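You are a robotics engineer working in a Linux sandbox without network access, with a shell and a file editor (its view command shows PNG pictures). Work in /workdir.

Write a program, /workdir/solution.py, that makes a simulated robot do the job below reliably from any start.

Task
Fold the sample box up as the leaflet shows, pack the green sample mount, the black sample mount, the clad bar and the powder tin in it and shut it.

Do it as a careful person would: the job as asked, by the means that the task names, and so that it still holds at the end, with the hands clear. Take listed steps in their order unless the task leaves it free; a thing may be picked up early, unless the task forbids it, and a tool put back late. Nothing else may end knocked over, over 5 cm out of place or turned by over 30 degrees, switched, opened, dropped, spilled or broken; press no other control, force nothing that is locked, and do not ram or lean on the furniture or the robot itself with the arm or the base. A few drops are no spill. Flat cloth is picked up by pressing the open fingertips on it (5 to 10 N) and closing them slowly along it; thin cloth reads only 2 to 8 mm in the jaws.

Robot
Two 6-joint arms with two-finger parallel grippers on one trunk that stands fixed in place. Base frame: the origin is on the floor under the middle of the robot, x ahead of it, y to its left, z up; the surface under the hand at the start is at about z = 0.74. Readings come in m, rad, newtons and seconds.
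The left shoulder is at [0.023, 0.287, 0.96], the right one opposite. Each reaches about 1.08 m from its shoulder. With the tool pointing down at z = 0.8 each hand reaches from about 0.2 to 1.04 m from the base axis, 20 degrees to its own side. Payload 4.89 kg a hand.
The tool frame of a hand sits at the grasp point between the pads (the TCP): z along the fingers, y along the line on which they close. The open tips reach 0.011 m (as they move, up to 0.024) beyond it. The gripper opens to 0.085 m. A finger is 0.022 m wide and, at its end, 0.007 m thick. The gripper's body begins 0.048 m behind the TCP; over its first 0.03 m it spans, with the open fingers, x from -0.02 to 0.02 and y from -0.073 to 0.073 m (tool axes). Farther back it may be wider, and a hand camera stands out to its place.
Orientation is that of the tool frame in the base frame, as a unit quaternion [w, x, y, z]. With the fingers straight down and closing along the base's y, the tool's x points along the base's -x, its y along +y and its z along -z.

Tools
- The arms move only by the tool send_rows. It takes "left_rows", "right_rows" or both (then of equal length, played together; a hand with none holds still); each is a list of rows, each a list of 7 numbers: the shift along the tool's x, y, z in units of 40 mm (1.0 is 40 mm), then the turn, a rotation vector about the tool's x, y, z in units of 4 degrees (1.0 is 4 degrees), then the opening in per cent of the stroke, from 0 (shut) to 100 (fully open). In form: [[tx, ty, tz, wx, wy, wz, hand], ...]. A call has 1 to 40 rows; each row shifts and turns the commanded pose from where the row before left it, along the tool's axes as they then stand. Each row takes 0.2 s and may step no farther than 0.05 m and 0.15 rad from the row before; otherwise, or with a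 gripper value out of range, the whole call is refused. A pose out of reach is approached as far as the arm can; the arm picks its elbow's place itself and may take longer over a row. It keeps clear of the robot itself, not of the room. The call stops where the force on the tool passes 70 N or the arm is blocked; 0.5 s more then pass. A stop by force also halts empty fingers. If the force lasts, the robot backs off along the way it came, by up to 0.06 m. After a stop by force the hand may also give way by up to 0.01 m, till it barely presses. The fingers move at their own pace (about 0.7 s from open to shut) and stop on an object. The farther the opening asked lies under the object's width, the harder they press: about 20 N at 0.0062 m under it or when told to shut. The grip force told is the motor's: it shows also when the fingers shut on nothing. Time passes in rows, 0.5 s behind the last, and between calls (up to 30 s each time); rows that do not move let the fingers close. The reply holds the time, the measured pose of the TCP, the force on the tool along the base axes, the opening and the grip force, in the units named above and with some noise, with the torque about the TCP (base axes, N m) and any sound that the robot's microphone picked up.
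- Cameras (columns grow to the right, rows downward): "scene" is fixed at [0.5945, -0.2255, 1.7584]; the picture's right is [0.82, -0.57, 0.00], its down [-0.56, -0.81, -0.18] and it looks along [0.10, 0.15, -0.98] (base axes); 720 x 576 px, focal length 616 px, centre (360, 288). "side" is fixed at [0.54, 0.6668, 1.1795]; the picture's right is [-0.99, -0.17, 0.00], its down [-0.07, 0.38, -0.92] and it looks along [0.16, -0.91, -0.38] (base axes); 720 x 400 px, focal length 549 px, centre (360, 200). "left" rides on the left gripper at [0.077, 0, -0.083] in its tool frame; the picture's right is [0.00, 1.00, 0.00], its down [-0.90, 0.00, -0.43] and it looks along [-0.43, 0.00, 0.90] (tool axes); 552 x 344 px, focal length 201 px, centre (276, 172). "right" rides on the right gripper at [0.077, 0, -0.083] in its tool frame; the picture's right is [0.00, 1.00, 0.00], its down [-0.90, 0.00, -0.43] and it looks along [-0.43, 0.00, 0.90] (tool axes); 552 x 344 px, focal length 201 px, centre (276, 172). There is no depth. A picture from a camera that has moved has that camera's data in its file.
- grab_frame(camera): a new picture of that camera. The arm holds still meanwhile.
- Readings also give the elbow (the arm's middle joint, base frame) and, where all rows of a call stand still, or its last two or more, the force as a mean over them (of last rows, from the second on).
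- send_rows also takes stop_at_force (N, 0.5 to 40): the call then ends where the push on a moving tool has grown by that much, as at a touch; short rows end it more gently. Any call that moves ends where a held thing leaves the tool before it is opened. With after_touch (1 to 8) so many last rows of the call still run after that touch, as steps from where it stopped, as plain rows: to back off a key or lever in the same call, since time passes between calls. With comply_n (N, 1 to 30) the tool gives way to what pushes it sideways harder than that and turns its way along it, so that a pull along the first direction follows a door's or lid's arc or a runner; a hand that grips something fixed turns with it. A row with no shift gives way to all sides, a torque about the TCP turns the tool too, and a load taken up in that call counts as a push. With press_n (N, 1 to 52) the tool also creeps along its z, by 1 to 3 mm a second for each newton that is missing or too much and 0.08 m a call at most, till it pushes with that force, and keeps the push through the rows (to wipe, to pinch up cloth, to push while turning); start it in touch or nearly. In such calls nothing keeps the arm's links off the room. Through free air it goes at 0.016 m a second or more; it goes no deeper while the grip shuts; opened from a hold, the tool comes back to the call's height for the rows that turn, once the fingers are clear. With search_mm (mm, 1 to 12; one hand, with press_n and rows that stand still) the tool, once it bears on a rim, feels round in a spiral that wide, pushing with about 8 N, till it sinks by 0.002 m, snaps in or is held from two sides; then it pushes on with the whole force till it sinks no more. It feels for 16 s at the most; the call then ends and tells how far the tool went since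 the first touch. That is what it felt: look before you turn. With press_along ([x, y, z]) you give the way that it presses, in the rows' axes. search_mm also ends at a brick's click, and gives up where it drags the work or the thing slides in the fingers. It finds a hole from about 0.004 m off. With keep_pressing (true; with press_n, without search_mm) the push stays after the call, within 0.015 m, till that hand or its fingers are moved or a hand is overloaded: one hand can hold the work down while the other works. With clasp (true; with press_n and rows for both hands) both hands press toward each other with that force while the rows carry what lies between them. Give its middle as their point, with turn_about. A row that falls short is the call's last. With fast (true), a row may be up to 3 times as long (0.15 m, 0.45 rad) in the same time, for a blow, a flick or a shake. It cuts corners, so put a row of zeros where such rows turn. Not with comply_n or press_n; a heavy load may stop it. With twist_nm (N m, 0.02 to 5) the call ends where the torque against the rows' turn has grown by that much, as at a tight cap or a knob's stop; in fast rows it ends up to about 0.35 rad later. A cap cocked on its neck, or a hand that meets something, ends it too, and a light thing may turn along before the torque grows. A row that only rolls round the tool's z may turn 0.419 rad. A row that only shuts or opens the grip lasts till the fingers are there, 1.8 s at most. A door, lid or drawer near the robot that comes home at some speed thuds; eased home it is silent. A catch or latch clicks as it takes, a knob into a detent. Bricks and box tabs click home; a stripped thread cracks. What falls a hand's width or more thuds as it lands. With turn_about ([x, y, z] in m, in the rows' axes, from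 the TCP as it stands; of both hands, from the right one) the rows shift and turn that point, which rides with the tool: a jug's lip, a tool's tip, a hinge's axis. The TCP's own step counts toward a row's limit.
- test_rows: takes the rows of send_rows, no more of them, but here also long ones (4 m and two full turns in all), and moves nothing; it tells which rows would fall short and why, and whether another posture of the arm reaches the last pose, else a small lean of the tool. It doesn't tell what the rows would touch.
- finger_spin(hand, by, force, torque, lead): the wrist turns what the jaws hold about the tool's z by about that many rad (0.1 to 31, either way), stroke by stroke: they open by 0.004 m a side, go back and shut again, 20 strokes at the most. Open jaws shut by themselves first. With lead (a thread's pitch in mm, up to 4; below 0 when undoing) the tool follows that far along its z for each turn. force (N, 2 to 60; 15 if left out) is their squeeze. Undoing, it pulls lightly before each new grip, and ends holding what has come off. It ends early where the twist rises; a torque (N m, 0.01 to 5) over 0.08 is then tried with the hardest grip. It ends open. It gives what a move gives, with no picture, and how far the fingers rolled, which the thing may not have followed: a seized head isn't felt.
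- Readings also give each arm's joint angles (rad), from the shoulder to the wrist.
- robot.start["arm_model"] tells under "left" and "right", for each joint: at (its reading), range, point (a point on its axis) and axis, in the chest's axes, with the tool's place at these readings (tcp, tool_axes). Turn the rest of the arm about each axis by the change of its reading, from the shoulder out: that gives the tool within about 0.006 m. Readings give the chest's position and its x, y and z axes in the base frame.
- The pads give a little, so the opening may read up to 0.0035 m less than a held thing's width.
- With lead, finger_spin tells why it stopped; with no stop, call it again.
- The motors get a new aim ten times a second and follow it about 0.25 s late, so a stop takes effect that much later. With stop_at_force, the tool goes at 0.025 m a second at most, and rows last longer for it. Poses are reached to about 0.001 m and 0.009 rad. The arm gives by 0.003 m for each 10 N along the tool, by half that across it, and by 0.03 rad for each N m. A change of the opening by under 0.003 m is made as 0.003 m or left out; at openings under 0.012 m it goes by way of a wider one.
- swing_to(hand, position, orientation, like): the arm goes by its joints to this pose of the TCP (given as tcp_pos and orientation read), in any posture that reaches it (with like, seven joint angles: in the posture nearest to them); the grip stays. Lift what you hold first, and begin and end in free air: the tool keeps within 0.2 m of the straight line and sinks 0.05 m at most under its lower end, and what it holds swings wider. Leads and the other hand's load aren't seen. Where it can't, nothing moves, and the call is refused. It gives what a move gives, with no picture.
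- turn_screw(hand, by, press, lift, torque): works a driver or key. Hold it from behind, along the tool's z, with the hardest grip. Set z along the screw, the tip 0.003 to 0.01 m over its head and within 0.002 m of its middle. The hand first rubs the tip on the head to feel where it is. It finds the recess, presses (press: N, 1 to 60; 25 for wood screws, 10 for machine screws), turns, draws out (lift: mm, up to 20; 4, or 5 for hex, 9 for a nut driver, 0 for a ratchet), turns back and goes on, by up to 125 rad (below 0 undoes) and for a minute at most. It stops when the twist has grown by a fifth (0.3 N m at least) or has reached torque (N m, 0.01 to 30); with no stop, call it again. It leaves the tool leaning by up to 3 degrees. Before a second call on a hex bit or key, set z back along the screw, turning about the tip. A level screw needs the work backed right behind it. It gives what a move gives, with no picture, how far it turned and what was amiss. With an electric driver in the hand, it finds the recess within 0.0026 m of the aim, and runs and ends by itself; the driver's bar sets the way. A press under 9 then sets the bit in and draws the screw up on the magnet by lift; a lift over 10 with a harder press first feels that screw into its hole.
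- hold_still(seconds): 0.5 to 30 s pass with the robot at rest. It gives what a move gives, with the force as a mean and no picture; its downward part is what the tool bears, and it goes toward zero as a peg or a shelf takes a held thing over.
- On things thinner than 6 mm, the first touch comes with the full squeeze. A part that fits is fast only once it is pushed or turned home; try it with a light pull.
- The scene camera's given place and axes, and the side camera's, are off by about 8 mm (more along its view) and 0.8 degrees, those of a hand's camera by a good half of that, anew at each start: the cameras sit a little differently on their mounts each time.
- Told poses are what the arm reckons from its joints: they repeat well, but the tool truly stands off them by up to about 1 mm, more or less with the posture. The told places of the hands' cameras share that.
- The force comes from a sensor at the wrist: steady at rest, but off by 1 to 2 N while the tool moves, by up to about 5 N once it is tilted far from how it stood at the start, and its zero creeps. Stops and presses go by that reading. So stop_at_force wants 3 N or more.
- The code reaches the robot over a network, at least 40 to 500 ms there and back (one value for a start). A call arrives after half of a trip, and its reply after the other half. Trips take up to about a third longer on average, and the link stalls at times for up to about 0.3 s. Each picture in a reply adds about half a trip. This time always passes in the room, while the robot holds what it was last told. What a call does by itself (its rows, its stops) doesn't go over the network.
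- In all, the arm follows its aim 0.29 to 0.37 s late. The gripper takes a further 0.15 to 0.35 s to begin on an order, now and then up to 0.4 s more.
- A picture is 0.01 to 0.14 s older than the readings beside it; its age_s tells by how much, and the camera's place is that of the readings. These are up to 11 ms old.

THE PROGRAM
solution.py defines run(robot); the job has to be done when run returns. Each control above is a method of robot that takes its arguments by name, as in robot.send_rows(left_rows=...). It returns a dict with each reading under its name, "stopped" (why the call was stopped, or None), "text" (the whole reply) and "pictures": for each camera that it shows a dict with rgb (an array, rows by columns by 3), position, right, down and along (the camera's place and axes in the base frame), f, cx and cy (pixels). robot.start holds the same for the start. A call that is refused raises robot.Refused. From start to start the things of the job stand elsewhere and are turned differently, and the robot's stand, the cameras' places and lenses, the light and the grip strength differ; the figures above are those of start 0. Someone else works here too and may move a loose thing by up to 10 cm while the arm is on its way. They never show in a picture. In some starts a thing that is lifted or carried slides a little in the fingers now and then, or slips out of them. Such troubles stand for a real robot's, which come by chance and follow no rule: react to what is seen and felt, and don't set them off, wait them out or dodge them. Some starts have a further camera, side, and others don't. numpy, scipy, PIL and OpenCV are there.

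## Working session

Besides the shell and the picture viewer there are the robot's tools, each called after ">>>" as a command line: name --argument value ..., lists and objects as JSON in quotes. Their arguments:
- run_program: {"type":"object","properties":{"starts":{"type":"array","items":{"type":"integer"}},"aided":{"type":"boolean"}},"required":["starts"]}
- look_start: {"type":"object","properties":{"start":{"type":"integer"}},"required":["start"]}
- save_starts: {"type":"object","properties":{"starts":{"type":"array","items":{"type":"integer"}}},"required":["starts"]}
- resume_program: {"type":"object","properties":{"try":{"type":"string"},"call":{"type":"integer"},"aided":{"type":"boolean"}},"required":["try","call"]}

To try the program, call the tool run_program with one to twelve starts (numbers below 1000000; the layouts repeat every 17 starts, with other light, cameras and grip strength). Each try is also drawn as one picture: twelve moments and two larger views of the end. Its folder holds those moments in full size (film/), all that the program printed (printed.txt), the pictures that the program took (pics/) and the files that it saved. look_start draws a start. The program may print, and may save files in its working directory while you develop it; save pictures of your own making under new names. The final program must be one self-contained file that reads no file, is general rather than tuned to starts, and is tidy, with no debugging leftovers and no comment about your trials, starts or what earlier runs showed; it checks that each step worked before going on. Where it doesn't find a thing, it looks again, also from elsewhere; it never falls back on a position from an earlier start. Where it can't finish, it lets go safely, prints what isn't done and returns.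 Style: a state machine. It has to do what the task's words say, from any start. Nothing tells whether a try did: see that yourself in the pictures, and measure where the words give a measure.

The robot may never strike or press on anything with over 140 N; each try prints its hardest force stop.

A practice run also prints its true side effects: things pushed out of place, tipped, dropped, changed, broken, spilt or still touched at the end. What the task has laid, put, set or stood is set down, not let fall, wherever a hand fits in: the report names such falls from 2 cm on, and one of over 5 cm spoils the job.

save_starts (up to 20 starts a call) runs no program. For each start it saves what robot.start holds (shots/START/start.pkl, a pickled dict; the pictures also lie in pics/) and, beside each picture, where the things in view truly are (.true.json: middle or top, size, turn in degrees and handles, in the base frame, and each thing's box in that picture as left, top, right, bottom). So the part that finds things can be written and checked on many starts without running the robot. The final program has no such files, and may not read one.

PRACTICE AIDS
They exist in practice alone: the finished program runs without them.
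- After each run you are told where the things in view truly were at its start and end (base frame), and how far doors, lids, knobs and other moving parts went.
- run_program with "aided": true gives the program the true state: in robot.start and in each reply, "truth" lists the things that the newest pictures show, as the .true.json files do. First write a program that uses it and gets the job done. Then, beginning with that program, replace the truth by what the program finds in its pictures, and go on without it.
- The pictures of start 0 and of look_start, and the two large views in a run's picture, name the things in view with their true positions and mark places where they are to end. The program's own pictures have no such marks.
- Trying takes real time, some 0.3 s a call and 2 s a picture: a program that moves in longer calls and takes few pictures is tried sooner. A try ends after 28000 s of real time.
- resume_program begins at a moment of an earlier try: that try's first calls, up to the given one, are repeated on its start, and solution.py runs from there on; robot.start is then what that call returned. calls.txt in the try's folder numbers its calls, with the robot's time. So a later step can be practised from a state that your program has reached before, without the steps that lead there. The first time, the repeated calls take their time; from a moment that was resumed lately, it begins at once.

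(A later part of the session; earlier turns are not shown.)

```bash
cd /workdir && cat src/50_job* | sed -n 1,330p
```

```text
# ---------------------------------------------------------------- the job

REST = {"left": Pose(vec(330, 400, 260), down(180)), "right": Pose(vec(310, -360, 260), down(180))}
Hold = namedtuple("Hold", "hand x y camera lean toward force")
HOLD_FLOOR = {hand: Hold(hand, 35, 45 * s, 90 * s, 12, 90 * s, 48) for hand, s in SIDE.items()}
HOLD_LID = {"left": Hold("left", 150, 40, 90, 15, 135, 48), "right": Hold("right", 150, -35, -90, 12, -90, 48)}
HOLD_FRONT = Hold("left", -30, 35, 135, 20, 150, 30)

# A crease is made by bending a panel as far as `bend`; it then springs back to about `rest`.
Crease = namedtuple("Crease", "hand hold hinge length camera edge bend rest least")
CREASES = {
    "right side": Crease("right", HOLD_FLOOR["left"], (0, -91.5), 39.5, -90, BACK_EDGE, 152, 90, 84),
    "left side": Crease("left", HOLD_FLOOR["right"], (0, 91.5), 39.5, 90, BACK_EDGE, 152, 90, 84),
    "right wing": Crease("right", HOLD_LID["left"], (195, -87), 31.3, -90, BACK_EDGE, 118, 66, 54),
    "left wing": Crease("left", HOLD_LID["right"], (195, 87), 31.3, 90, BACK_EDGE, 118, 66, 54),
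    "flap": Crease("right", HOLD_LID["left"], (258.5, -40), 31.8, 180, CAMERA_EDGE, 160, 95, 86),
}
ROLLED = {"front wall": 53.0, "wall top": 58.0, "inner wall": 24.0}
LOCKED = {"front wall": 89.0, "wall top": 88.0, "inner wall": 93.0}


def on_lid(back, lid, along, inward):
    """The x and z of a point that lies along the lid and inward of it, in box coordinates."""
    return (76.5 + 39 * cos(back) + along * cos(back + lid) - inward * sin(back + lid),
            1.5 + 39 * sin(back) + along * sin(back + lid) + inward * cos(back + lid))


class Job:
    """The state machine. Each state acts and looks; what is then known decides on the next state."""

    TRIES = {"place": 10, "park": 4, "pack": 5, "survey": 4}

    def __init__(self, robot):
        self.hands = Hands(robot)
        self.errors = {camera: np.zeros(6) for camera in (*HANDS, "scene")}
        self.box = self.table = self.clutter = self.holding = self.carrying = None
        self.folds = dict(FLAT)
        self.items = {}
        self.done = set()
        self.visits = Counter()

    def run(self):
        state = self.next_state()
        while state and self.visits[state] < self.TRIES.get(state[0], 3):
            self.visits[state] += 1
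            try:
                getattr(self, state[0])(*state[1:])
                state = self.next_state()
            except (Trouble, self.hands.robot.Refused) as trouble:
                print(f"{' '.join(state)}: {trouble}")
                self.visits["recover",] = self.visits["recover",] * (state == ("recover",))
                state = ("recover",)
        self.withdraw()
        if state:
            print(f"Gave up at '{' '.join(state)}'. Not done: {', '.join(self.left_to_do())}.")
        else:
            print("The box is folded, packed and shut.")

    def next_state(self):
        if self.table is None:
            return ("survey",)
        if "shut" in self.done:
            return None
        if len(self.items) < len(ITEMS):
            return ("find_items",)
        state = self.next_fold() or next((("pack", n) for n in ITEMS if not self.packed(n)), ("shut",))
        goal = self.station(state)
        if state[0] not in ("pack", "shut"):
            room = self.room_needed()
            for name, place in self.items.items():
                if not self.packed(name) and room.distance(item_points(name, place)).min() < 4:
                    return ("park", name)
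        if np.linalg.norm((self.box.origin - goal.origin) / (14, 25, 1)) > 1 or abs(wrap(self.box.yaw - goal.yaw)) > 9:
            return ("place", *state)
        return state

    def next_fold(self):
        def creased(name):
            return self.folds[name] >= CREASES[name].least

        if "lock" not in self.done:
            for side in ("right", "left"):
                if side not in self.done and not creased(side + " side"):
                    return ("crease", side + " side")
            for side in ("left", "right"):
                if side not in self.done:
                    return ("turn_ears", side)
            return ("lock_front",) if self.folds["wall top"] > 35 else ("roll_front",)
        if self.folds["back wall"] < 25:
            for name in ("right wing", "flap", "left wing"):
                if not creased(name):
                    return ("crease", name)
            return ("raise_back",)
        return None

    def station(self, state):
        at_edge, near = stations(self.table)
        return near if "lock" in self.done and state[0] not in ("pack", "shut") else at_edge

    def room_needed(self):
        works = stations(self.table)
        return room_needed(self.box, self.folds, strokes(self.box, works[0]), works)

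    def packed(self, name):
        return "lock" in self.done and name in self.items \
            and (np.abs(self.box.from_table(self.items[name].origin)[:2]) < (66, 82)).all()

    def left_to_do(self):
        folding = ["folding the box"] if self.table is None or self.next_fold() else []
        return folding + [f"packing the {name}" for name in ITEMS if not self.packed(name)] + ["shutting the box"]

    # ------------------------------------------------------------ looking

    def view(self, camera):
        picture = self.hands.picture(camera)
        return View(camera, picture, self.errors[camera], np.vstack([self.hands.balls(hand) for hand in HANDS]))

    def look(self, *cameras, unsure=()):
        """Finds the box near its last place, and measures the folds that may have changed."""
        views = [self.view(camera) for camera in cameras]
        fit = self.measure(views, self.box, unsure)
        if fit.match < 0.5 or fit.doubt > 1.0:
            raise Trouble("the box is not as expected")
        self.settle_on(fit)
        return views

    def measure(self, views, place, unsure):
        folds = dict(self.folds)
        for name in unsure:
            folds[name] = scan_fold(views, place, folds, name, np.arange(0, 126, 5.0))
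        return fit_box(views, place, folds, unsure)

    def settle_on(self, fit):
        for name in [name for name in self.items if self.packed(name)]:
            x, y, _ = fit.place.to_table(self.box.from_table(self.items[name].origin))
            self.items[name] = Place(x, y, self.items[name].yaw + fit.place.yaw - self.box.yaw)
        self.box, self.folds = fit.place, fit.folds

    def look_for_items(self, view, x=None, y=None):
        """Notes the items that the view shows, and forgets those that it shows to be gone."""
        x = x or (self.table.front, self.table.front + 500)
        y = y or (self.table.wall, min(self.table.line + 250, 450))
        found = ItemFinder(view, self.box, self.folds).find(x, y)
        for name, place in list(self.items.items()):
            points = item_points(name, place)
            if x[0] < place.x < x[1] and y[0] < place.y < y[1] and view.shows(points).all() \
                    and not hidden_by_box(self.box, self.folds, view.eye, points[-12:]).any():
                del self.items[name]
        self.items.update(found)

    def survey(self):
        """Finds the flat blank, learns from it how the cameras sit, and maps the table."""
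        self.hands.travel(240, **REST)
        scene = self.view("scene")
        place = search_box(scene, FLAT)
        if place is None:
            place = self.search_with_hands(lambda view: search_box(view, FLAT))
        self.box = fit_box([scene], place, FLAT).place
        middle = Place(*self.box.to_table((60, 0, 0))[:2], (self.box.yaw + 90) % 180 - 90 + 10 * self.visits["survey",] - 10)
        spots = {"right": [((-40, -40, 130), down(-90, 8, 180)), ((-110, 0, 140), down(180, 5))],
                 "left": [((-70, 60, 140), down(90, 15, 135)), ((-130, 10, 140), down(180, 15, 135))]}
        views = [scene]
        for hand in spots:
            for point, axes in spots[hand]:
                self.hands.travel(130, **{hand: tip_pose(middle, point, axes)})
                views.append(self.view(hand))
            self.hands.travel(180, **{hand: REST[hand]})
        places = [search_box(view, FLAT, self.box, 50, self.box.yaw + np.arange(-4, 5, 2)) for view in views]
        if None in places:
            raise Trouble("a camera does not show the blank")
        box, errors, sound = calibrate(views, places)
        if not sound:
            raise Trouble("the cameras do not agree on the blank")
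        self.box, self.errors = box, errors
        scene = self.view("scene")
        self.table = find_table(scene, box)
        if self.table is None:
            raise Trouble("the table's edges are not in sight")
        self.map_table(scene)

    def map_table(self, scene):
        self.look_for_items(scene)
        self.clutter = find_clutter(scene, self.table, self.box, self.folds, self.items)

    def search_with_hands(self, find):
        """Looks over the table with the hands' cameras until `find` finds something."""
        front = self.table.front if self.table else 480
        for hand, spots in (("left", [(60, 60), (60, -120)]), ("right", [(60, -380), (220, -380), (60, -220)])):
            for x, y in spots:
                self.hands.travel(200, **{hand: tip_pose(TABLE, (front + x, y, 200), down(180, 10))})
                found = find(self.view(hand))
                if found:
                    break
            self.hands.travel(200, **{hand: REST[hand]})
            if found:
                return found
        raise Trouble("nothing found")

    def find_items(self):
        def all_found(view):
            self.look_for_items(view)
            return len(self.items) == len(ITEMS)

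        self.let_go(to_rest=True)
        if not all_found(self.view("scene")):
            self.search_with_hands(all_found)
        self.clutter = find_clutter(self.view("scene"), self.table, self.box, self.folds, self.items)

    # ------------------------------------------------------------ holding and moving the box

    def at(self, point, axes, opening=0.0, edge=(0, 0, 0), step=40.0):
        return tip_pose(self.box, point, axes, opening, edge)._replace(step=step)

    def headroom(self):
        """A height at which fingertips pass over the box."""
        return max(70.0, folded_rims(self.box, self.folds)[0][:, 2].max() + 20)

    def let_go(self, to_rest=False):
        """Takes both hands off the box, each to its own side."""
        self.holding = None
        height = max(self.headroom(), 175 * to_rest)
        x, y, _ = self.box.to_table(PIVOT)
        aside = {hand: tip_pose(TABLE, (min(x, 680), max(y + 200 * s, self.table.wall + 210), height + 20), down(90 * s))
                 for hand, s in SIDE.items()}
        self.hands.travel(height, **(REST if to_rest else aside))

    def hold(self, hold):
        """Pins the box to the table with one hand's shut fingers."""
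        if self.holding == hold:
            return
        self.let_go()
        axes = down(hold.camera, hold.lean, hold.toward)
        self.hands.travel(self.headroom(), **{hold.hand: self.at((hold.x, hold.y, 60), axes)})
        self.look(*HANDS, "scene")
        self.hands.move(hold.hand, self.at((hold.x, hold.y, 9), axes, step=20))
        self.hands.press(hold.hand, hold.force)
        self.hands.press(hold.hand, hold.force, self.hands.force(hold.hand) * (0.4, 0.4, 0))
        if self.hands.force(hold.hand)[2] < 0.7 * hold.force or self.hands.tip(hold.hand)[2] > 10:
            raise Trouble("the box is not pinned down")
        self.holding = hold

    def place(self, *next_state):
        """One stroke that slides the box toward its station: with two hands while it is flat."""
        goal = strokes(self.box, self.station(next_state))[0]
        self.let_go()
        if max(self.folds.values()) < 30:
            halfway = between(self.box, goal, 2)[0].yaw
            fingers = {hand: (PIVOT + heading(90 * s - halfway) * 105, down(90 * s - halfway, 15, 145 * s - halfway))
                       for hand, s in SIDE.items()}
        else:
            fingers = {"left": (vec(20, 0, 0), down(120, 15))}
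        self.hands.travel(self.headroom(), **{
            hand: self.at(point + 60 * Z, axes) for hand, (point, axes) in fingers.items()})
        self.look(*fingers, "scene")
        self.hands.move_both({hand: [self.at(point + 11 * Z, axes, step=20)]
                              for hand, (point, axes) in fingers.items()})
        for hand in fingers:
            if not self.hands.feel(hand, -12 * Z):
                raise Trouble("no card under the finger")
        way = between(self.box, goal, 16)
        self.hands.move_both({hand: [carried(raised(self.hands.aim[hand], -1.5), self.box, place)._replace(step=8)
                                     for place in [self.box] + way] for hand in fingers})
        self.settle_on(Fit(goal, self.folds, 1, 0))
        self.hands.move_both({hand: slow(3, raised(self.hands.aim[hand], 8)) for hand in fingers})
        self.let_go()
        self.look(*HANDS, "scene")

    # ------------------------------------------------------------ folding

    def hover(self, hand, pose, unsure=()):
        """Brings the hand over its work and looks at the box from there."""
        self.hands.travel(self.headroom(), **{hand: pose})
        self.look(*HANDS, "scene", unsure=unsure)
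        self.hands.take_aim(hand, loaded=False)

    def feel_edge(self, hand, edge, way, expected):
        """Feels inward for a cut edge of the card; tells how far outside `expected` it lies."""
        if self.hands.feel(hand, -12 * self.box.axes @ way):
            off = (self.box.from_table(self.hands.tip(hand, edge)) - expected) @ way
            if abs(off) < 3.5:
                return off
        raise Trouble("the card's edge is not where it was seen")

    def crease(self, name):
        """Lifts a panel by its edge, gets under it, and bends it over far enough to stay up."""
        crease, hands = CREASES[name], self.hands
        hand, length, way = crease.hand, crease.length, PANELS[name].way
        hinge, axes, grip = vec(*crease.hinge, 0), down(crease.camera), length - 7

        def at(out, z, step):
            return self.at(hinge + way * out + Z * z, axes, 0, crease.edge, step)

        def arc(angles, radius, step):
            return [at(radius * cos(a) + 1.3 * sin(a), 1.5 + radius * sin(a) - 1.3 * cos(a), step) for a in angles]

        self.hold(crease.hold)
        self.hover(hand, at(length + 6, 60, 40))
        hands.move(hand, at(length + 6, 6, 20))
        if not hands.feel(hand, -10 * Z) or abs(hands.tip(hand)[2]) > 2.8:
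            raise Trouble("no bare table beside the " + name)
        hinge[2] = hands.tip(hand)[2]
        hands.move(hand, at(length + 6, 4, 5))
        hands.take_aim(hand, loaded=False)
        hands.move(hand, at(length + 6, 0.2, 3))
        if self.folds[name] < 12:
            hinge += way * self.feel_edge(hand, crease.edge, way, hinge + way * length)
            hands.move(hand, at(grip, 0.2, 3), *arc((8, 16, 24, 32, 40), grip, 3),
                       at(length + 4, 0.6 * length, 10), at(length + 4, 5, 10), at(length + 3, 0.3, 4))
        hands.move(hand, at(grip + 2, 0.3, 3), *arc((10, 20, 30, 45, 60, 75, 90), grip, 3))
        if hands.tip(hand)[2] < grip - 5:
            raise Trouble("the finger is caught under the " + name)
        bend = min(crease.bend + 8 * (self.visits["crease", name] - 1) * (self.folds[name] > 40), 172)
        if bend < 135:
            hands.move(hand, *arc(np.linspace(90, bend, 4), grip, 3))
            hands.wait(7)
            hands.move(hand, *arc([95], grip, 8), at(length, grip, 8), at(length, 60, 20))
        else:
            height = 1.5 + length * sin(bend) - 1.5 * cos(bend)
            hands.move(hand, *arc([110], grip, 5), *arc([125], grip + 1, 5), *arc([138], grip + 3, 5),
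                       at(-length - 1, height + 1, 3), at(-length - 1, height - 2, 3))
            hands.wait(3)
            hands.shift(hand, Z * np.clip(1.3 * (hinge[2] + height - hands.tip(hand)[2]), -5, 5))
            hands.wait(4)
            hands.move(hand, at(6 - length, length + 8, 8), at(6 - length, 65, 20))
        self.folds[name] = crease.rest
        self.hover(hand, at(length - 10, 70, 40), unsure=[name])

    def turn_ears(self, hand):
        """Swings the two ears of one side in across the box, then sets the side upright again."""
```

```bash
cd /workdir && cat src/50_job* | sed -n 330,700p
```

```text
        """Swings the two ears of one side in across the box, then sets the side upright again."""
        s, hands = SIDE[hand], self.hands
        axes, ears = down(90 * s), [hand + " back ear", hand + " front ear"]

        def at(end, angle, gap=0.0, z=20.0, step=10.0):
            along, across = vec(end * cos(angle), -s * sin(angle), 0), vec(end * sin(angle), s * cos(angle), 0)
            off = CARD / 2 + gap + 7 * abs(across[0]) + 11 * abs(across[1])
            return self.at(vec(73 * end, 91.5 * s, z) + 33 * along + off * across, axes, step=step)

        self.hold(HOLD_FLOOR[OTHER[hand]])
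        self.hover(hand, self.at((0, 120 * s, 70), axes))
        for ear, end in zip(ears, (1, -1)):
            if self.folds[ear] < 80:
                start = min(-35, self.folds[ear] - 45) if self.folds[ear] < 40 else self.folds[ear] - 30
                hands.move(hand, at(end, start, 12, 65, 40), at(end, start, 12, step=20),
                           *[at(end, angle) for angle in np.linspace(start + 5, 157, 14)])
                hands.wait(5)
                hands.move(hand, *[at(end, angle, step=15) for angle in (130, 100, 70)], at(end, 70, z=65, step=20))
                self.folds[ear] = 90.0
        hands.move(hand, *[self.at((0, y * s, z), axes, 0, BACK_EDGE, step) for y, z, step in (
            (107.5, 65, 40), (107.5, 30, 15), (89.3, 31.5, 4), (107.5, 30, 10), (107.5, 65, 20))])
        self.hover(hand, self.at((0, 110 * s, 80), axes), unsure=[hand + " side"] + ears)
        if min(self.folds[name] for name in ears + [hand + " side"]) >= 80:
            self.done.add(hand)

    def roll_front(self):
        """Lifts the front strip, which overhangs the table, and rolls it over the ears."""
        hands, axes, hinge = self.hands, down(180), vec(-76.5, 0, 0)

        def at(x, z, step):
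            return self.at(hinge + vec(x + 76.5, 0, z), axes, 0, BACK_EDGE, step)

        self.hold(HOLD_FLOOR["left"])
        self.hover("right", at(-166, 70, 40))
        hands.move("right", at(-166, 8, 20), at(-166, -6, 4))
        if self.folds["front wall"] < 8:
            hinge -= X * self.feel_edge("right", BACK_EDGE, -X, hinge - 83 * X)
        lift = [at(-76.5 - 79 * cos(a), 79 * sin(a) - max(6, 1 + a / 10), 3.5) for a in range(0, 101, 10)]
        roll = [at(x, z, 5) for x, z in ((-52, 65), (-42, 59), (-34, 53), (-30, 46), (-28, 40), (-28, 34),
                                         (-28, 28), (-30, 22), (-32, 17))]
        hands.move("right", *lift, *roll)
        hands.wait(5)
        hands.move("right", at(-24, 45, 10), at(-50, 70, 10), at(-100, 90, 10))
        self.folds.update(ROLLED)
        self.hover("right", at(-100, 100, 40), unsure=list(ROLLED))

    def straddle(self, outer, inner, step=4.0):
        """The right hand across the front wall, its two fingertips at these x and z."""
        outer, inner = vec(*outer), vec(*inner)
        x, z = (outer + inner) / 2
        return self.at((x, 0, z), down(-90, bearing(inner - outer), 180), np.linalg.norm(inner - outer), step=step)

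    def lock_front(self):
        """Squeezes the inner wall against the front wall and pushes its tabs into the floor's slots."""
        hands, at = self.hands, self.straddle
        self.hold(HOLD_FLOOR["left"])
        if self.folds["inner wall"] < 75:
            self.hover("right", at((-125, 80), (-70, 112), 40))
            hands.move("right", at((-112, 28), (-57, 60), 15))
            for outer, inner in (((-95, 28), (-40, 60)), ((-79, 28), (-26, 60)), ((-79, 28), (-40, 54)),
                                 ((-79, 28), (-40, 42)), ((-79, 27), (-43, 28)), ((-79, 20), (-48, 20)),
                                 ((-79, 16), (-54, 16)), ((-78, 14), (-60, 14))):
                hands.insist({"right": [at(outer, inner)]})
            hands.insist({"right": [at((-73.1, 14), (-73, 14))] * 5})
            for _ in range(14):
                if hands.opening("right") < 10.5:
                    break
                hands.shift("right", 1.5 * Z)
            else:
                raise Trouble("the inner wall does not come round")
        hands.heard = ""
        for _ in range(3):
            hands.grip("right", 30)
            hands.move("right", at((-88, 13), (-58, 13), 10))
            hands.take_aim("right", loaded=False)
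            hands.insist({"right": [at((-73.1, 13), (-73, 13))] * 6})
            while hands.heard.count("click") < 2 and hands.force("right")[2] < 40 and hands.aim["right"].point[2] > 18:
                hands.shift("right", -1.5 * Z)
            if hands.heard.count("click") >= 2:
                break
        hands.grip("right", 30)
        hands.move("right", at((-88, 70), (-58, 70), 15))
        hands.move("right", *[self.at((-72, 0, 70), down(-90))] * 3, self.at((-72, 0, 48), down(-90), step=10))
        hands.press("right", 25)
        hands.move("right", self.at((-72, 0, 70), down(-90), step=10))
        self.folds.update(LOCKED)
        self.hover("right", self.at((-40, -20, 90), down(-90)), unsure=["front wall"])
        if hands.heard.count("click") < 2 or self.folds["front wall"] < 80:
            raise Trouble("the tabs did not click home")
        self.done.add("lock")

    def raise_back(self):
        """Lifts the lid by its right wing until the back wall stands, and creases it there."""
        hands = self.hands

        def at(angle, opening=0.0, inward=20.5, step=8.0):
            x, z = on_lid(angle, 0, 65, inward)
            return self.at((x, -94 if opening else -88, z), down(180, 30 - 0.85 * angle, 0), opening, (0, 0, -10), step)

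        self.hold(HOLD_FRONT)
        start = self.folds["back wall"]
        self.hover("right", at(start, 38, 90, 40))
        hands.move("right", at(start, 38, 50, 20), at(start, 38, step=10), at(start))
        hands.grip("right", 0)
        if not 1.2 < hands.opening("right") < 6:
            raise Trouble("the wing is not between the fingers")
        if hands.move("right", *[at(angle) for angle in np.linspace(start, 93, 9)]):
            raise Trouble("the wing slipped from the fingers")
        hands.wait(7)
        hands.insist({"right": [at(angle) for angle in (85, 75, 65, 50)]})
        hands.insist({"right": [at(50, 38)] * 4})
        hands.move("right", at(50, 38, 80, 15))
        self.folds["back wall"] = 45.0
        self.let_go()
        self.look(*HANDS, "scene", unsure=["back wall"])

    # ------------------------------------------------------------ moving the items

    def surroundings(self, name):
        others = {other: place for other, place in self.items.items() if other != name}
        return Surroundings(self.hands.arms, self.table, self.clutter, self.box, self.folds, others)

    def parking_spot(self, name):
        """The nearest spot of bare table that is out of the way and easy for a hand to get at."""
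        front, wall, line = self.table
        spots = table_grid(8, 0, (front + 45, min(front + 360, 860)), (wall + 185, min(line, 150) + 120)).reshape(-1, 3)
        room = np.minimum(self.room_needed().distance(spots) - ITEMS[name].length / 2 + 35, self.clutter.distance(spots) - 15)
        for other, place in self.items.items():
            if other != name:
                room = np.minimum(room, np.linalg.norm(spots - place.origin, axis=1) - 35)
        far = np.linalg.norm(spots - self.items[name].origin, axis=1)
        return spots[np.argmin(far + 30 * np.maximum(50 - room, 0))]

    def park(self, name):
        """Sets an item down where it is out of the way."""
        self.let_go(to_rest=True)
        self.map_table(self.look("scene")[0])
        if name not in self.items:
            return
        place, spot = self.items[name], self.parking_spot(name)
        goal = Place(spot[0], spot[1], place.yaw)
        grasp = self.surroundings(name).choose([
            (grasp, grasp.hand, [grasp_pose(grasp, spot, lift, 18) for spot in (place, goal) for lift in (0, 75)],
             grasp_cost(grasp, place, self.box)) for grasp in grasps(name, (0, 12, -12, 24, -24, 34, -34))])
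        if grasp is None:
            raise Trouble("no way to take hold of the " + name)
        self.carry(name, grasp, [goal], 0.0)

    def slot(self, name):
        """The item's own place in the box or, if that is taken, the nearest free one."""
        item = ITEMS[name]
        spots = table_grid(2, 0, (-64 + item.width / 2, 69 - item.width / 2),
                           (-76 + item.length / 2, 77 - item.length / 2)).reshape(-1, 3)
        cost = np.linalg.norm(spots[:, :2] - item.slot, axis=1)
        rim = spots[:, None] + item_rim(item, 90)[0]
        for other, place in self.items.items():
            if other != name and self.packed(other):
                taken = self.box.from_table(item_points(other, place)[:24])
                gap = np.linalg.norm(rim[:, :, None] - taken, axis=3).min((1, 2))
                cost += 100 * np.maximum(6 - gap, 0)
        return self.box.to_table(spots[np.argmin(cost)])

    def pack(self, name):
        """Sets an item down on the box's floor."""
        self.let_go(to_rest=True)
        self.map_table(self.look("scene")[0])
        if name not in self.items or self.packed(name):
            return
        place, (x, y, _), options = self.items[name], self.slot(name), []
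        gate = self.box.to_table((-10, np.copysign(205, self.box.from_table(place.origin)[1]), 0))
        is_round = ITEMS[name].length == ITEMS[name].width
        for grasp in grasps(name, [0]):
            for yaw in np.array((180, 90, 270)) - grasp.camera if is_round else (90, 270):
                way = [Place(gate[0], gate[1], place.yaw), Place(gate[0], gate[1], self.box.yaw + yaw),
                       Place(x, y, self.box.yaw + yaw)]
                poses = [grasp_pose(grasp, place, lift, 18) for lift in (0, 75)] + [grasp_pose(grasp, way[-1], CARD, 9)]
                poses += [grasp_pose(grasp, spot, CARRY_HEIGHT) for spot in between(place, way[0], 2)]
                twist = abs(wrap(way[-1].yaw - place.yaw))
                options.append(((grasp, way), grasp.hand, poses, grasp_cost(grasp, place, self.box) + twist / 40))
        choice = self.surroundings(name).choose(options)
        if choice is None:
            return self.park(name)
        return self.carry(name, *choice, CARD)

    def carry(self, name, grasp, way, floor):
        """Takes the item, carries it low by way of these places, and sets it down by touch."""
        hands, hand, planned = self.hands, grasp.hand, self.items[name]
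        hands.travel(175, **{hand: grasp_pose(grasp, planned, 75, 18)})
        self.look_for_items(self.view(hand), (planned.x - 60, planned.x + 60), (planned.y - 60, planned.y + 60))
        place = self.items.get(name)
        if place is None or np.linalg.norm(place.origin - planned.origin) > 10:
            return
        is_round = ITEMS[name].length == ITEMS[name].width
        place = place._replace(yaw=planned.yaw + (not is_round) * ((place.yaw - planned.yaw + 90) % 180 - 90))
        hands.take_aim(hand, loaded=False)
        hands.move(hand, grasp_pose(grasp, place, 35, 18)._replace(step=20))
        if hands.move(hand, *slow(5, grasp_pose(grasp, place, 0, 18)), stop_at_force=6):
            raise Trouble(f"the fingers came down on something at the {name}")
        hands.grip(hand, grasp.width - 10, 5)
        if not -5 < hands.opening(hand) - grasp.width < 3:
            raise Trouble(f"the {name} is not between the fingers")
        self.carrying = (hand, grasp_pose(grasp, place, 0, -10), grasp.width)
        poses = [grasp_pose(grasp, spot, CARRY_HEIGHT, -10)._replace(step=20) for spot in [place] + way]
        if hands.move(hand, *poses) or hands.opening(hand) < grasp.width - 6:
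            self.carrying = None
            del self.items[name]
            raise Trouble(f"the {name} slipped out of the fingers")
        self.set_down(grasp_pose(grasp, way[-1], floor, -10))
        self.items[name] = way[-1]
        hands.shift(hand, 60 * Z, 20)
        self.look_for_items(self.view(hand), (way[-1].x - 40, way[-1].x + 40), (way[-1].y - 40, way[-1].y + 40))

    def set_down(self, pose):
        """Lowers the held item until it stands, and opens the fingers."""
        hand, _, width = self.carrying
        if self.hands.move(hand, raised(pose, 14)._replace(step=5), stop_at_force=5) == "touch":
            raise Trouble("the item came down on something")
        self.hands.feel(hand, -18 * Z, 3.5)
        self.hands.grip(hand, width + 9)
        self.carrying = None

    # ------------------------------------------------------------ shutting

    def on_lid_corner(self, back, lid, along, tilt, y, over=0.0, lean=30.0, opening=44.0, step=8.0):
        """The right hand with one finger on the lid and the other, if open, beside the right wing."""
        axes = turn(Y, tilt) @ down(180, lean, -90)
        x, z = on_lid(back, lid, along, -CARD / 2)
        edge = (11 * np.clip((180 - back - lid - tilt) / 5, -1, 1), opening / 2, 0)
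        return self.at(vec(x, y, z) + over * axes[:, 2], axes, opening, edge, step)

    def at_left_wing(self, lid, y, step):
        x, z = on_lid(90, lid, 112, 22)
        return self.at((x, y, z), turn(Y, 0.7 * (90 - lid)) @ down(90, 25), 0, BACK_EDGE, step)

    def shut(self):
        """Brings the lid over, steers the wings inside the sides and the flap inside the front."""
        hands, corner, wing = self.hands, self.on_lid_corner, self.at_left_wing

        def front(x, z, step=40.0):
            return self.at((x, 45, z), down(180, 20), 0, BACK_EDGE, step)

        self.let_go()
        self.look(*HANDS, "scene", unsure=["back wall", "lid"])
        hands.travel(self.headroom(), left=front(-71, 52), right=self.at((250, -90, 160), down(180, 30, -90), 44))
        hands.press("left", 12)
        hands.move("right", self.at((250, -80, 130), down(180, 30, -90), 44), corner(38, 0, 141, 10, -65, 22, step=20))
        hands.insist({"right": [corner(*angles, -65, over) for *angles, over in (
            (50, 0, 141, 12, 22), (65, 0, 141, 15, 22), (80, 0, 130, 25, 0), (90, 5, 125, 35, 0),
            (90, 20, 120, 45, 0), (90, 35, 115, 45, 0), (90, 44, 112, 44, 0))]})
        hands.wait(5)
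        hands.shift("left", self.box.axes @ (-10, 10, 25))
        hands.take_aim("left", loaded=False)
        hands.move("left", self.at((-80, 135, 110), down(120, 20)), wing(42, 115, 40), wing(42, 103, 4))
        hands.insist({"left": [wing(42, 83, 4)], "right": [corner(90, 44, 112, 44, -45, step=4)]})
        for lid in (52, 58, 65, 72):
            hands.insist({"left": [wing(lid - 2, 83, 5)], "right": [corner(90, lid, 112, 90 - lid, -45, step=5)]})
        hands.insist({"left": [wing(70, 110, 5)], "right": [corner(90, 72, 112, 18, -45, lean=0, step=5)]})
        hands.move_both({"left": [self.at((-60, 125, 90), down(130, 20)), self.at((-110, 60, 75), down(180, 20)), front(-80, 51)],
                         "right": [corner(90, 72, 112, 18, -45, lean=0, opening=0)]})
        hands.move("left", front(-64, 51, 3))
        hands.move("right", corner(90, 80, 112, 10, -45, lean=0, opening=0, step=3))
        hands.move("left", front(-90, 56, 8))
        last = [corner(90, lid, 112, max(0, 90 - lid), -45, lean=0, opening=0, step=4) for lid in (85, 90, 93)]
        hands.move("right", *last, stop_at_force=15)
        hands.wait(7)
        hands.shift("right", 12 * Z, 4)
        self.folds.update({"back wall": 90.0, "lid": 90.0, "flap": 92.0, "left wing": 90.0, "right wing": 90.0})
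        self.let_go()
        self.look(*HANDS, "scene", unsure=["lid"])
        if self.folds["lid"] > 85:
            self.done.add("shut")

    # ------------------------------------------------------------ when something goes wrong

    def free_hands(self):
        """Puts back what a hand carries, and lifts both hands off whatever they touch."""
        hands = self.hands
        if self.carrying:
            hand, origin, _ = self.carrying
            hands.take_aim(hand)
            hands.move(hand, hands.aim[hand]._replace(point=vec(*hands.aim[hand].point[:2], origin.point[2] + CARRY_HEIGHT)),
                       raised(origin, CARRY_HEIGHT)._replace(step=20))
            self.set_down(origin)
        for hand in HANDS:
            hands.take_aim(hand)
            if hands.opening(hand) > 1.2:
                hands.grip(hand, min(hands.opening(hand) + 14, STROKE))
            hands.insist({hand: slow(6, raised(hands.aim[hand], max(0, 60 - hands.tip(hand)[2])))})
        self.holding = None

    def recover(self):
        """Takes the hands away and finds out afresh how the box and the items lie."""
        self.free_hands()
        self.hands.travel(200, **REST)
        if self.table is None:
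            return
        scene = self.view("scene")
        place = search_box(scene, self.folds, self.box, 130, self.box.yaw + np.arange(-45, 46, 3)) or self.box
        self.settle_on(fit_box([scene], place, self.folds))
        self.let_go()
        unsure = [name for name in ("back wall", "lid", "flap", "left wing", "right wing")] if "lock" in self.done \
            else ["left side", "right side", *ROLLED]
        self.look(*HANDS, "scene", unsure=unsure)
        self.map_table(scene)

    def withdraw(self):
        try:
            self.free_hands()
            self.hands.travel(200, **REST)
        except (Trouble, self.hands.robot.Refused) as trouble:
            print(f"The hands could not be taken all the way back: {trouble}")


def run(robot):
    Job(robot).run()
```

```bash
cd /workdir && cat dev/hook.py dev/build.py dev/v.py dev/t9.py; ls runs/039_start2 runs/039_start2/pics; ls runs
```

```text
# ================= development hook (not part of the final program)
import pickle, time, traceback, base64
np.set_printoptions(precision=1, suppress=True, linewidth=200)
LOG = open("log.txt", "w")
def log(*a): print(*a, file=LOG, flush=True)
def short(n): return "".join(w[0] for w in n.replace("sample box ", "").replace("lid wing","wing").split()) if n not in ("flap", "sample box flap") else "fl"
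class Spy:
    def __init__(s, r): s.r, s.start, s.Refused, s.n, s.job, s.T, s.seen = r, r.start, r.Refused, CALL0, None, {}, {}
    def __getattr__(s, name):
        def call(**k):
            rep = getattr(s.r, name)(**k); s.n += 1; J = s.job
            for t in rep.get("truth") or []: s.T[t["name"]] = t
            if name == "grab_frame": return rep
            J.hands.reply = rep; box = J.box or TABLE; msg = f"#{s.n} {rep['clock']:.0f}s " + ("wait" if name == "hold_still" else "".join(o[0] for o in k if "rows" not in o))
            for h in HANDS:
                f = box.axes.T @ J.hands.force(h)
                if h + "_rows" in k or name == "hold_still":
                    msg += f" |{h[0]} {box.from_table(J.hands.tip(h))} e{box.axes.T @ (J.hands.measured(h).point - J.hands.aim[h].point)} F{f.round().astype(int)} o{J.hands.opening(h):.1f}".replace("  ", " ").replace("[ ", "[")
                elif np.abs(f).max() > 4: msg += f" |{h[0]} F{f.round().astype(int)}"
            extra = [l[:70] for l in rep["text"].split("\n") if not l.startswith(("left_", "right_", "chest", "clock", "left joints", "right joints"))]
            log(msg, *extra, s.changes()); return rep
        return call
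    def folds(s): return {short(n): round(t["now"]) for n, t in s.T.items() if "now" in t and n.startswith("sample box")}
    def changes(s):
        now = s.folds(); new = {k: v for k, v in now.items() if abs(s.seen.get(k, 0) - v) > 1}; s.seen.update(new)
        return " ".join(f"{k}:{v}" for k, v in new.items())
    def miss(s, place):
        t = s.T.get("sample box")
        return "" if not t else f"miss {place.origin[:2] - np.array(t['centre'][:2]) * 1000} {(place.yaw - t['yaw']) % 180 - 90:.1f}"
class Stop(BaseException): pass
class DevJob(Job):
    def next_state(s):
        st = Job.next_state(s); spy = s.hands.robot
        log(f"== after #{spy.n} next {st} box {np.array(s.box) if s.box else None} cpu {time.process_time():.0f} true {' '.join(f'{k}:{v}' for k, v in spy.folds().items() if v)}")
        d = {k: v for k, v in s.__dict__.items() if k != "hands"}; d["aim"] = s.hands.aim
        pickle.dump(plain(d), open(f"state_{spy.n}.pkl", "wb"))
        if st and STOP and " ".join(st).startswith(STOP): raise Stop
        return st
    def measure(s, views, place, unsure):
        f = Job.measure(s, views, place, unsure); spy = s.hands.robot; T = spy.folds()
        log(f"   look#{spy.n} match {f.match:.2f} doubt {f.doubt:.2f} moved {f.place.origin[:2] - place.origin[:2]} {f.place.yaw - place.yaw:.1f}", spy.miss(f.place), *[f"{short(n)} {f.folds[n]:.0f}/{T.get(short(n))}" for n in unsure])
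        return f
    def look_for_items(s, view, *a):
        Job.look_for_items(s, view, *a); T = s.hands.robot.T
        log(f"   items#{s.hands.robot.n} {view.camera}", *[f"{n[:5]} {np.array(p)}" + (f" miss {np.linalg.norm(p.origin[:2] - np.array(T[n]['centre'][:2]) * 1000):.1f}" if n in T else "") for n, p in s.items.items()])
    def carry(s, name, grasp, way, *a):
        log("   carry", name, tuple(grasp), np.array(way[-1])); return Job.carry(s, name, grasp, way, *a)
    def survey(s):
        Job.survey(s); log("   table", np.array(s.table), s.hands.robot.miss(s.box), {k: v.round(1).tolist() for k, v in s.errors.items()})
KINDS = {c.__name__: c for c in (Place, Table, Hold, Pose)}
def plain(v):
    if type(v).__name__ in KINDS: return ("NT", type(v).__name__, [plain(x) for x in v])
    if isinstance(v, Area): return ("AREA", np.packbits(v.distances == 0))
    if type(v) is dict: return {k: plain(x) for k, x in v.items()}
    if type(v) is tuple: return ("T", [plain(x) for x in v])
    return v
def rich(v):
    if type(v) is dict: return {k: rich(x) for k, x in v.items()}
    if type(v) is tuple:
        if v[0] == "NT": return KINDS[v[1]](*map(rich, v[2]))
        if v[0] == "AREA": return Area(np.unpackbits(v[1])[:Area.GRID[..., 0].size].reshape(Area.GRID.shape[:2]))
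        return tuple(map(rich, v[1]))
    return v
_print = print
def print(*a, **k):
    if "file" not in k: log("!!", *a)
    _print(*a, **k)
def run(robot):
    spy = Spy(robot)
    if STATE:
        import zlib
        d = rich(pickle.loads(zlib.decompress(base64.b64decode(STATE)))); spy.start = {**FIRST, **robot.start}
    job = spy.job = DevJob(spy)
    if STATE:
        job.hands.aim = d.pop("aim"); job.__dict__.update(d)
    try: job.run()
    except Stop: pass
    except Exception: log(traceback.format_exc()); raise
# build.py [final] | [stop=STATE] [from=runs/xxx:CALL]
import sys,glob,base64,zlib,pickle,re
A=dict(a.split('=',1) if '=' in a else (a,1) for a in sys.argv[1:])
s=''.join(open(f).read().rstrip('\n')+'\n\n' for f in sorted(glob.glob('/workdir/src/*.py'))).rstrip('\n')+'\n'
if 'final' not in A:
    st='';c0=0;first={}
    if 'from' in A:
        r,c0=A['from'].split(':'); st=base64.b64encode(zlib.compress(open(f'/workdir/runs/{r}/state_{c0}.pkl','rb').read())).decode()
        m=pickle.load(open('/workdir/shots/0/start.pkl','rb'))
    s+=f"\nSTOP={A.get('stop','')!r}\nCALL0={c0}\nSTATE={st!r}\nFIRST={first!r}\n"+open('/workdir/dev/hook.py').read()
open('/workdir/solution.py','w').write(s); compile(s,'solution.py','exec')
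import sys,glob,json,os,pickle,time
import numpy as np,cv2
np.set_printoptions(precision=2,suppress=True,linewidth=170)
for f in sorted(glob.glob('/workdir/src/*.py')): exec(compile(open(f).read(),f,'exec'))
def pic(path):
    c=json.load(open(path.replace('.png','.json'))); c['rgb']=cv2.imread(path)[:,:,::-1].copy(); return c
def view(path,err=None,blockers=()):
    v=View(path.split('_')[-1][:-4],pic(path),np.zeros(6) if err is None else err,blockers); v.path=path; return v
def truth(i):
    T={}
    for f in glob.glob(f'/workdir/shots/{i}/pics/*.true.json'):
        for t in json.load(open(f))['things']: T[t['name']]=t
    return T
def trueplace(i):
    t=truth(i)['sample box']; return Place(t['centre'][0]*1000,t['centre'][1]*1000,wrap(t['yaw']+90))
def draw(v,place,folds,k=2,reach=2.5):
    im=cv2.resize(v.rgb.astype(np.uint8)[:,:,::-1],None,fx=k,fy=k,interpolation=cv2.INTER_CUBIC)
    idx,face,px,n=rims_in_view(v,place,folds)
    if len(idx):
        f,g=nearest_drops(v,v.white,px,n,reach,0.1)
        for p,q,ok in zip(px,f,g):
            cv2.circle(im,tuple(np.round(((p+0.5)*k-0.5)*8).astype(int)),8,(0,160,0) if ok and np.linalg.norm(p-q)<1 else (0,0,255),-1,cv2.LINE_AA,3)
    return im
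def tile(ims,cols,out):
    h=max(i.shape[0] for i in ims); w=max(i.shape[1] for i in ims); W=np.zeros((h*((len(ims)+cols-1)//cols),w*cols,3),np.uint8)
    for j,i in enumerate(ims): W[(j//cols)*h:(j//cols)*h+i.shape[0],(j%cols)*w:(j%cols)*w+i.shape[1]]=i
    cv2.imwrite(out,W)
class FakeStart:
    def __init__(s,i): s.start=pickle.load(open(f'/workdir/shots/{i}/start.pkl','rb'))
def startview(i,cam):
    H=Hands(FakeStart(i)); return View(cam,H.reply['pictures'][cam],np.zeros(6),np.vstack([H.balls(h) for h in HANDS]))
exec(open('/workdir/dev/hook.py').read().split('KINDS =')[1].split('_print =')[0].join(['KINDS =','']))
def state(run,n): return rich(pickle.load(open(f'/workdir/runs/{run}/state_{n}.pkl','rb')))
def runviews(run,ns,S):
    out=[]
    for n in ns:
        f=glob.glob(f'/workdir/runs/{run}/pics/{n:03d}_*.png')[0]; c=f.split('_')[-1][:-4]
        b=pickle.load(open(f'/workdir/runs/{run}/balls.pkl','rb')).get(n,()) if os.path.exists(f'/workdir/runs/{run}/balls.pkl') else ()
        out.append(view(f,S['errors'][c],b))
    return out
exec(open('/workdir/dev/v.py').read())
S=state('039_start2',151); V=runviews('039_start2',(149,150,151),S)
F={**FLAT,'left side':87,'right side':88,'left back ear':92,'left front ear':96,'right back ear':-19,'right front ear':-19}
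f=fit_box(V,S['box'],F); print(f.match)
ims=[draw(v,f.place,F,2) for v in V[:2]]+[draw(V[2],f.place,F,3)[500:1188,500:1604]]
tile(ims,2,'pics/m.png')
runs/039_start2:
calls.txt
film
film.png
log.txt
pics
printed.txt
solution.py
state_0.pkl
state_118.pkl
state_13.pkl
state_136.pkl
state_151.pkl
state_177.pkl
state_194.pkl
state_26.pkl
state_48.pkl
state_62.pkl
state_90.pkl

runs/039_start2/pics:
000_left.json
000_left.png
000_right.json
000_right.png
000_scene.json
000_scene.png
000_side.json
000_side.png
002_scene.json
002_scene.png
004_right.json
004_right.png
007_right.json
007_right.png
011_left.json
011_left.png
013_left.json
013_left.png
016_scene.json
016_scene.png
018_scene.json
018_scene.png
021_left.json
021_left.png
032_left.json
032_left.png
036_left.json
036_left.png
037_right.json
037_right.png
038_scene.json
038_scene.png
046_left.json
046_left.png
047_right.json
047_right.png
048_scene.json
048_scene.png
053_scene.json
053_scene.png
055_left.json
055_left.png
056_right.json
056_right.png
057_scene.json
057_scene.png
061_left.json
061_left.png
062_right.json
062_right.png
063_scene.json
063_scene.png
071_left.json
071_left.png
072_right.json
072_right.png
073_scene.json
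073_scene.png
076_left.json
076_left.png
077_right.json
077_right.png
078_scene.json
078_scene.png
084_left.json
084_left.png
085_right.json
085_right.png
086_scene.json
086_scene.png
104_left.json
104_left.png
105_right.json
105_right.png
106_scene.json
106_scene.png
109_left.json
109_left.png
110_right.json
110_right.png
111_scene.json
111_scene.png
116_left.json
116_left.png
117_right.json
117_right.png
118_scene.json
118_scene.png
134_left.json
134_left.png
135_right.json
135_right.png
136_scene.json
136_scene.png
138_left.json
138_left.png
139_right.json
139_right.png
140_scene.json
140_scene.png
154_left.json
154_left.png
155_right.json
155_right.png
156_scene.json
156_scene.png
158_left.json
158_left.png
159_right.json
159_right.png
160_scene.json
160_scene.png
171_left.json
171_left.png
172_right.json
172_right.png
173_scene.json
173_scene.png
175_left.json
175_left.png
176_right.json
176_right.png
177_scene.json
177_scene.png
190_left.json
190_left.png
191_right.json
191_right.png
192_scene.json
192_scene.png
196_scene.json
196_scene.png
198_left.json
198_left.png
199_right.json
199_right.png
200_scene.json
200_scene.png
203_left.json
203_left.png
204_right.json
204_right.png
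205_scene.json
205_scene.png
210_left.json
210_left.png
211_right.json
211_right.png
212_scene.json
212_scene.png
215_left.json
215_left.png
216_right.json
216_right.png
217_scene.json
217_scene.png
002_start8
003_start8
004_start8
005_start8
006_start8
007_start8
008_start8
009_start8
010_start8
011_start8
012_start8
013_start8
014_start8
015_start8
016_start8
017_start8
018_start8
019_start8
020_start8
021_start8
022_start8
023_start8
024_start8
025_start8
026_start8
027_start8
028_start8
029_start8
030_start8
031_start8
032_start8
033_start8
034_start8
035_start8
036_start13
036_start2
036_start4
036_start9
037_start2
037_start4
037_start8
038_start2
039_start2
039_start4
```

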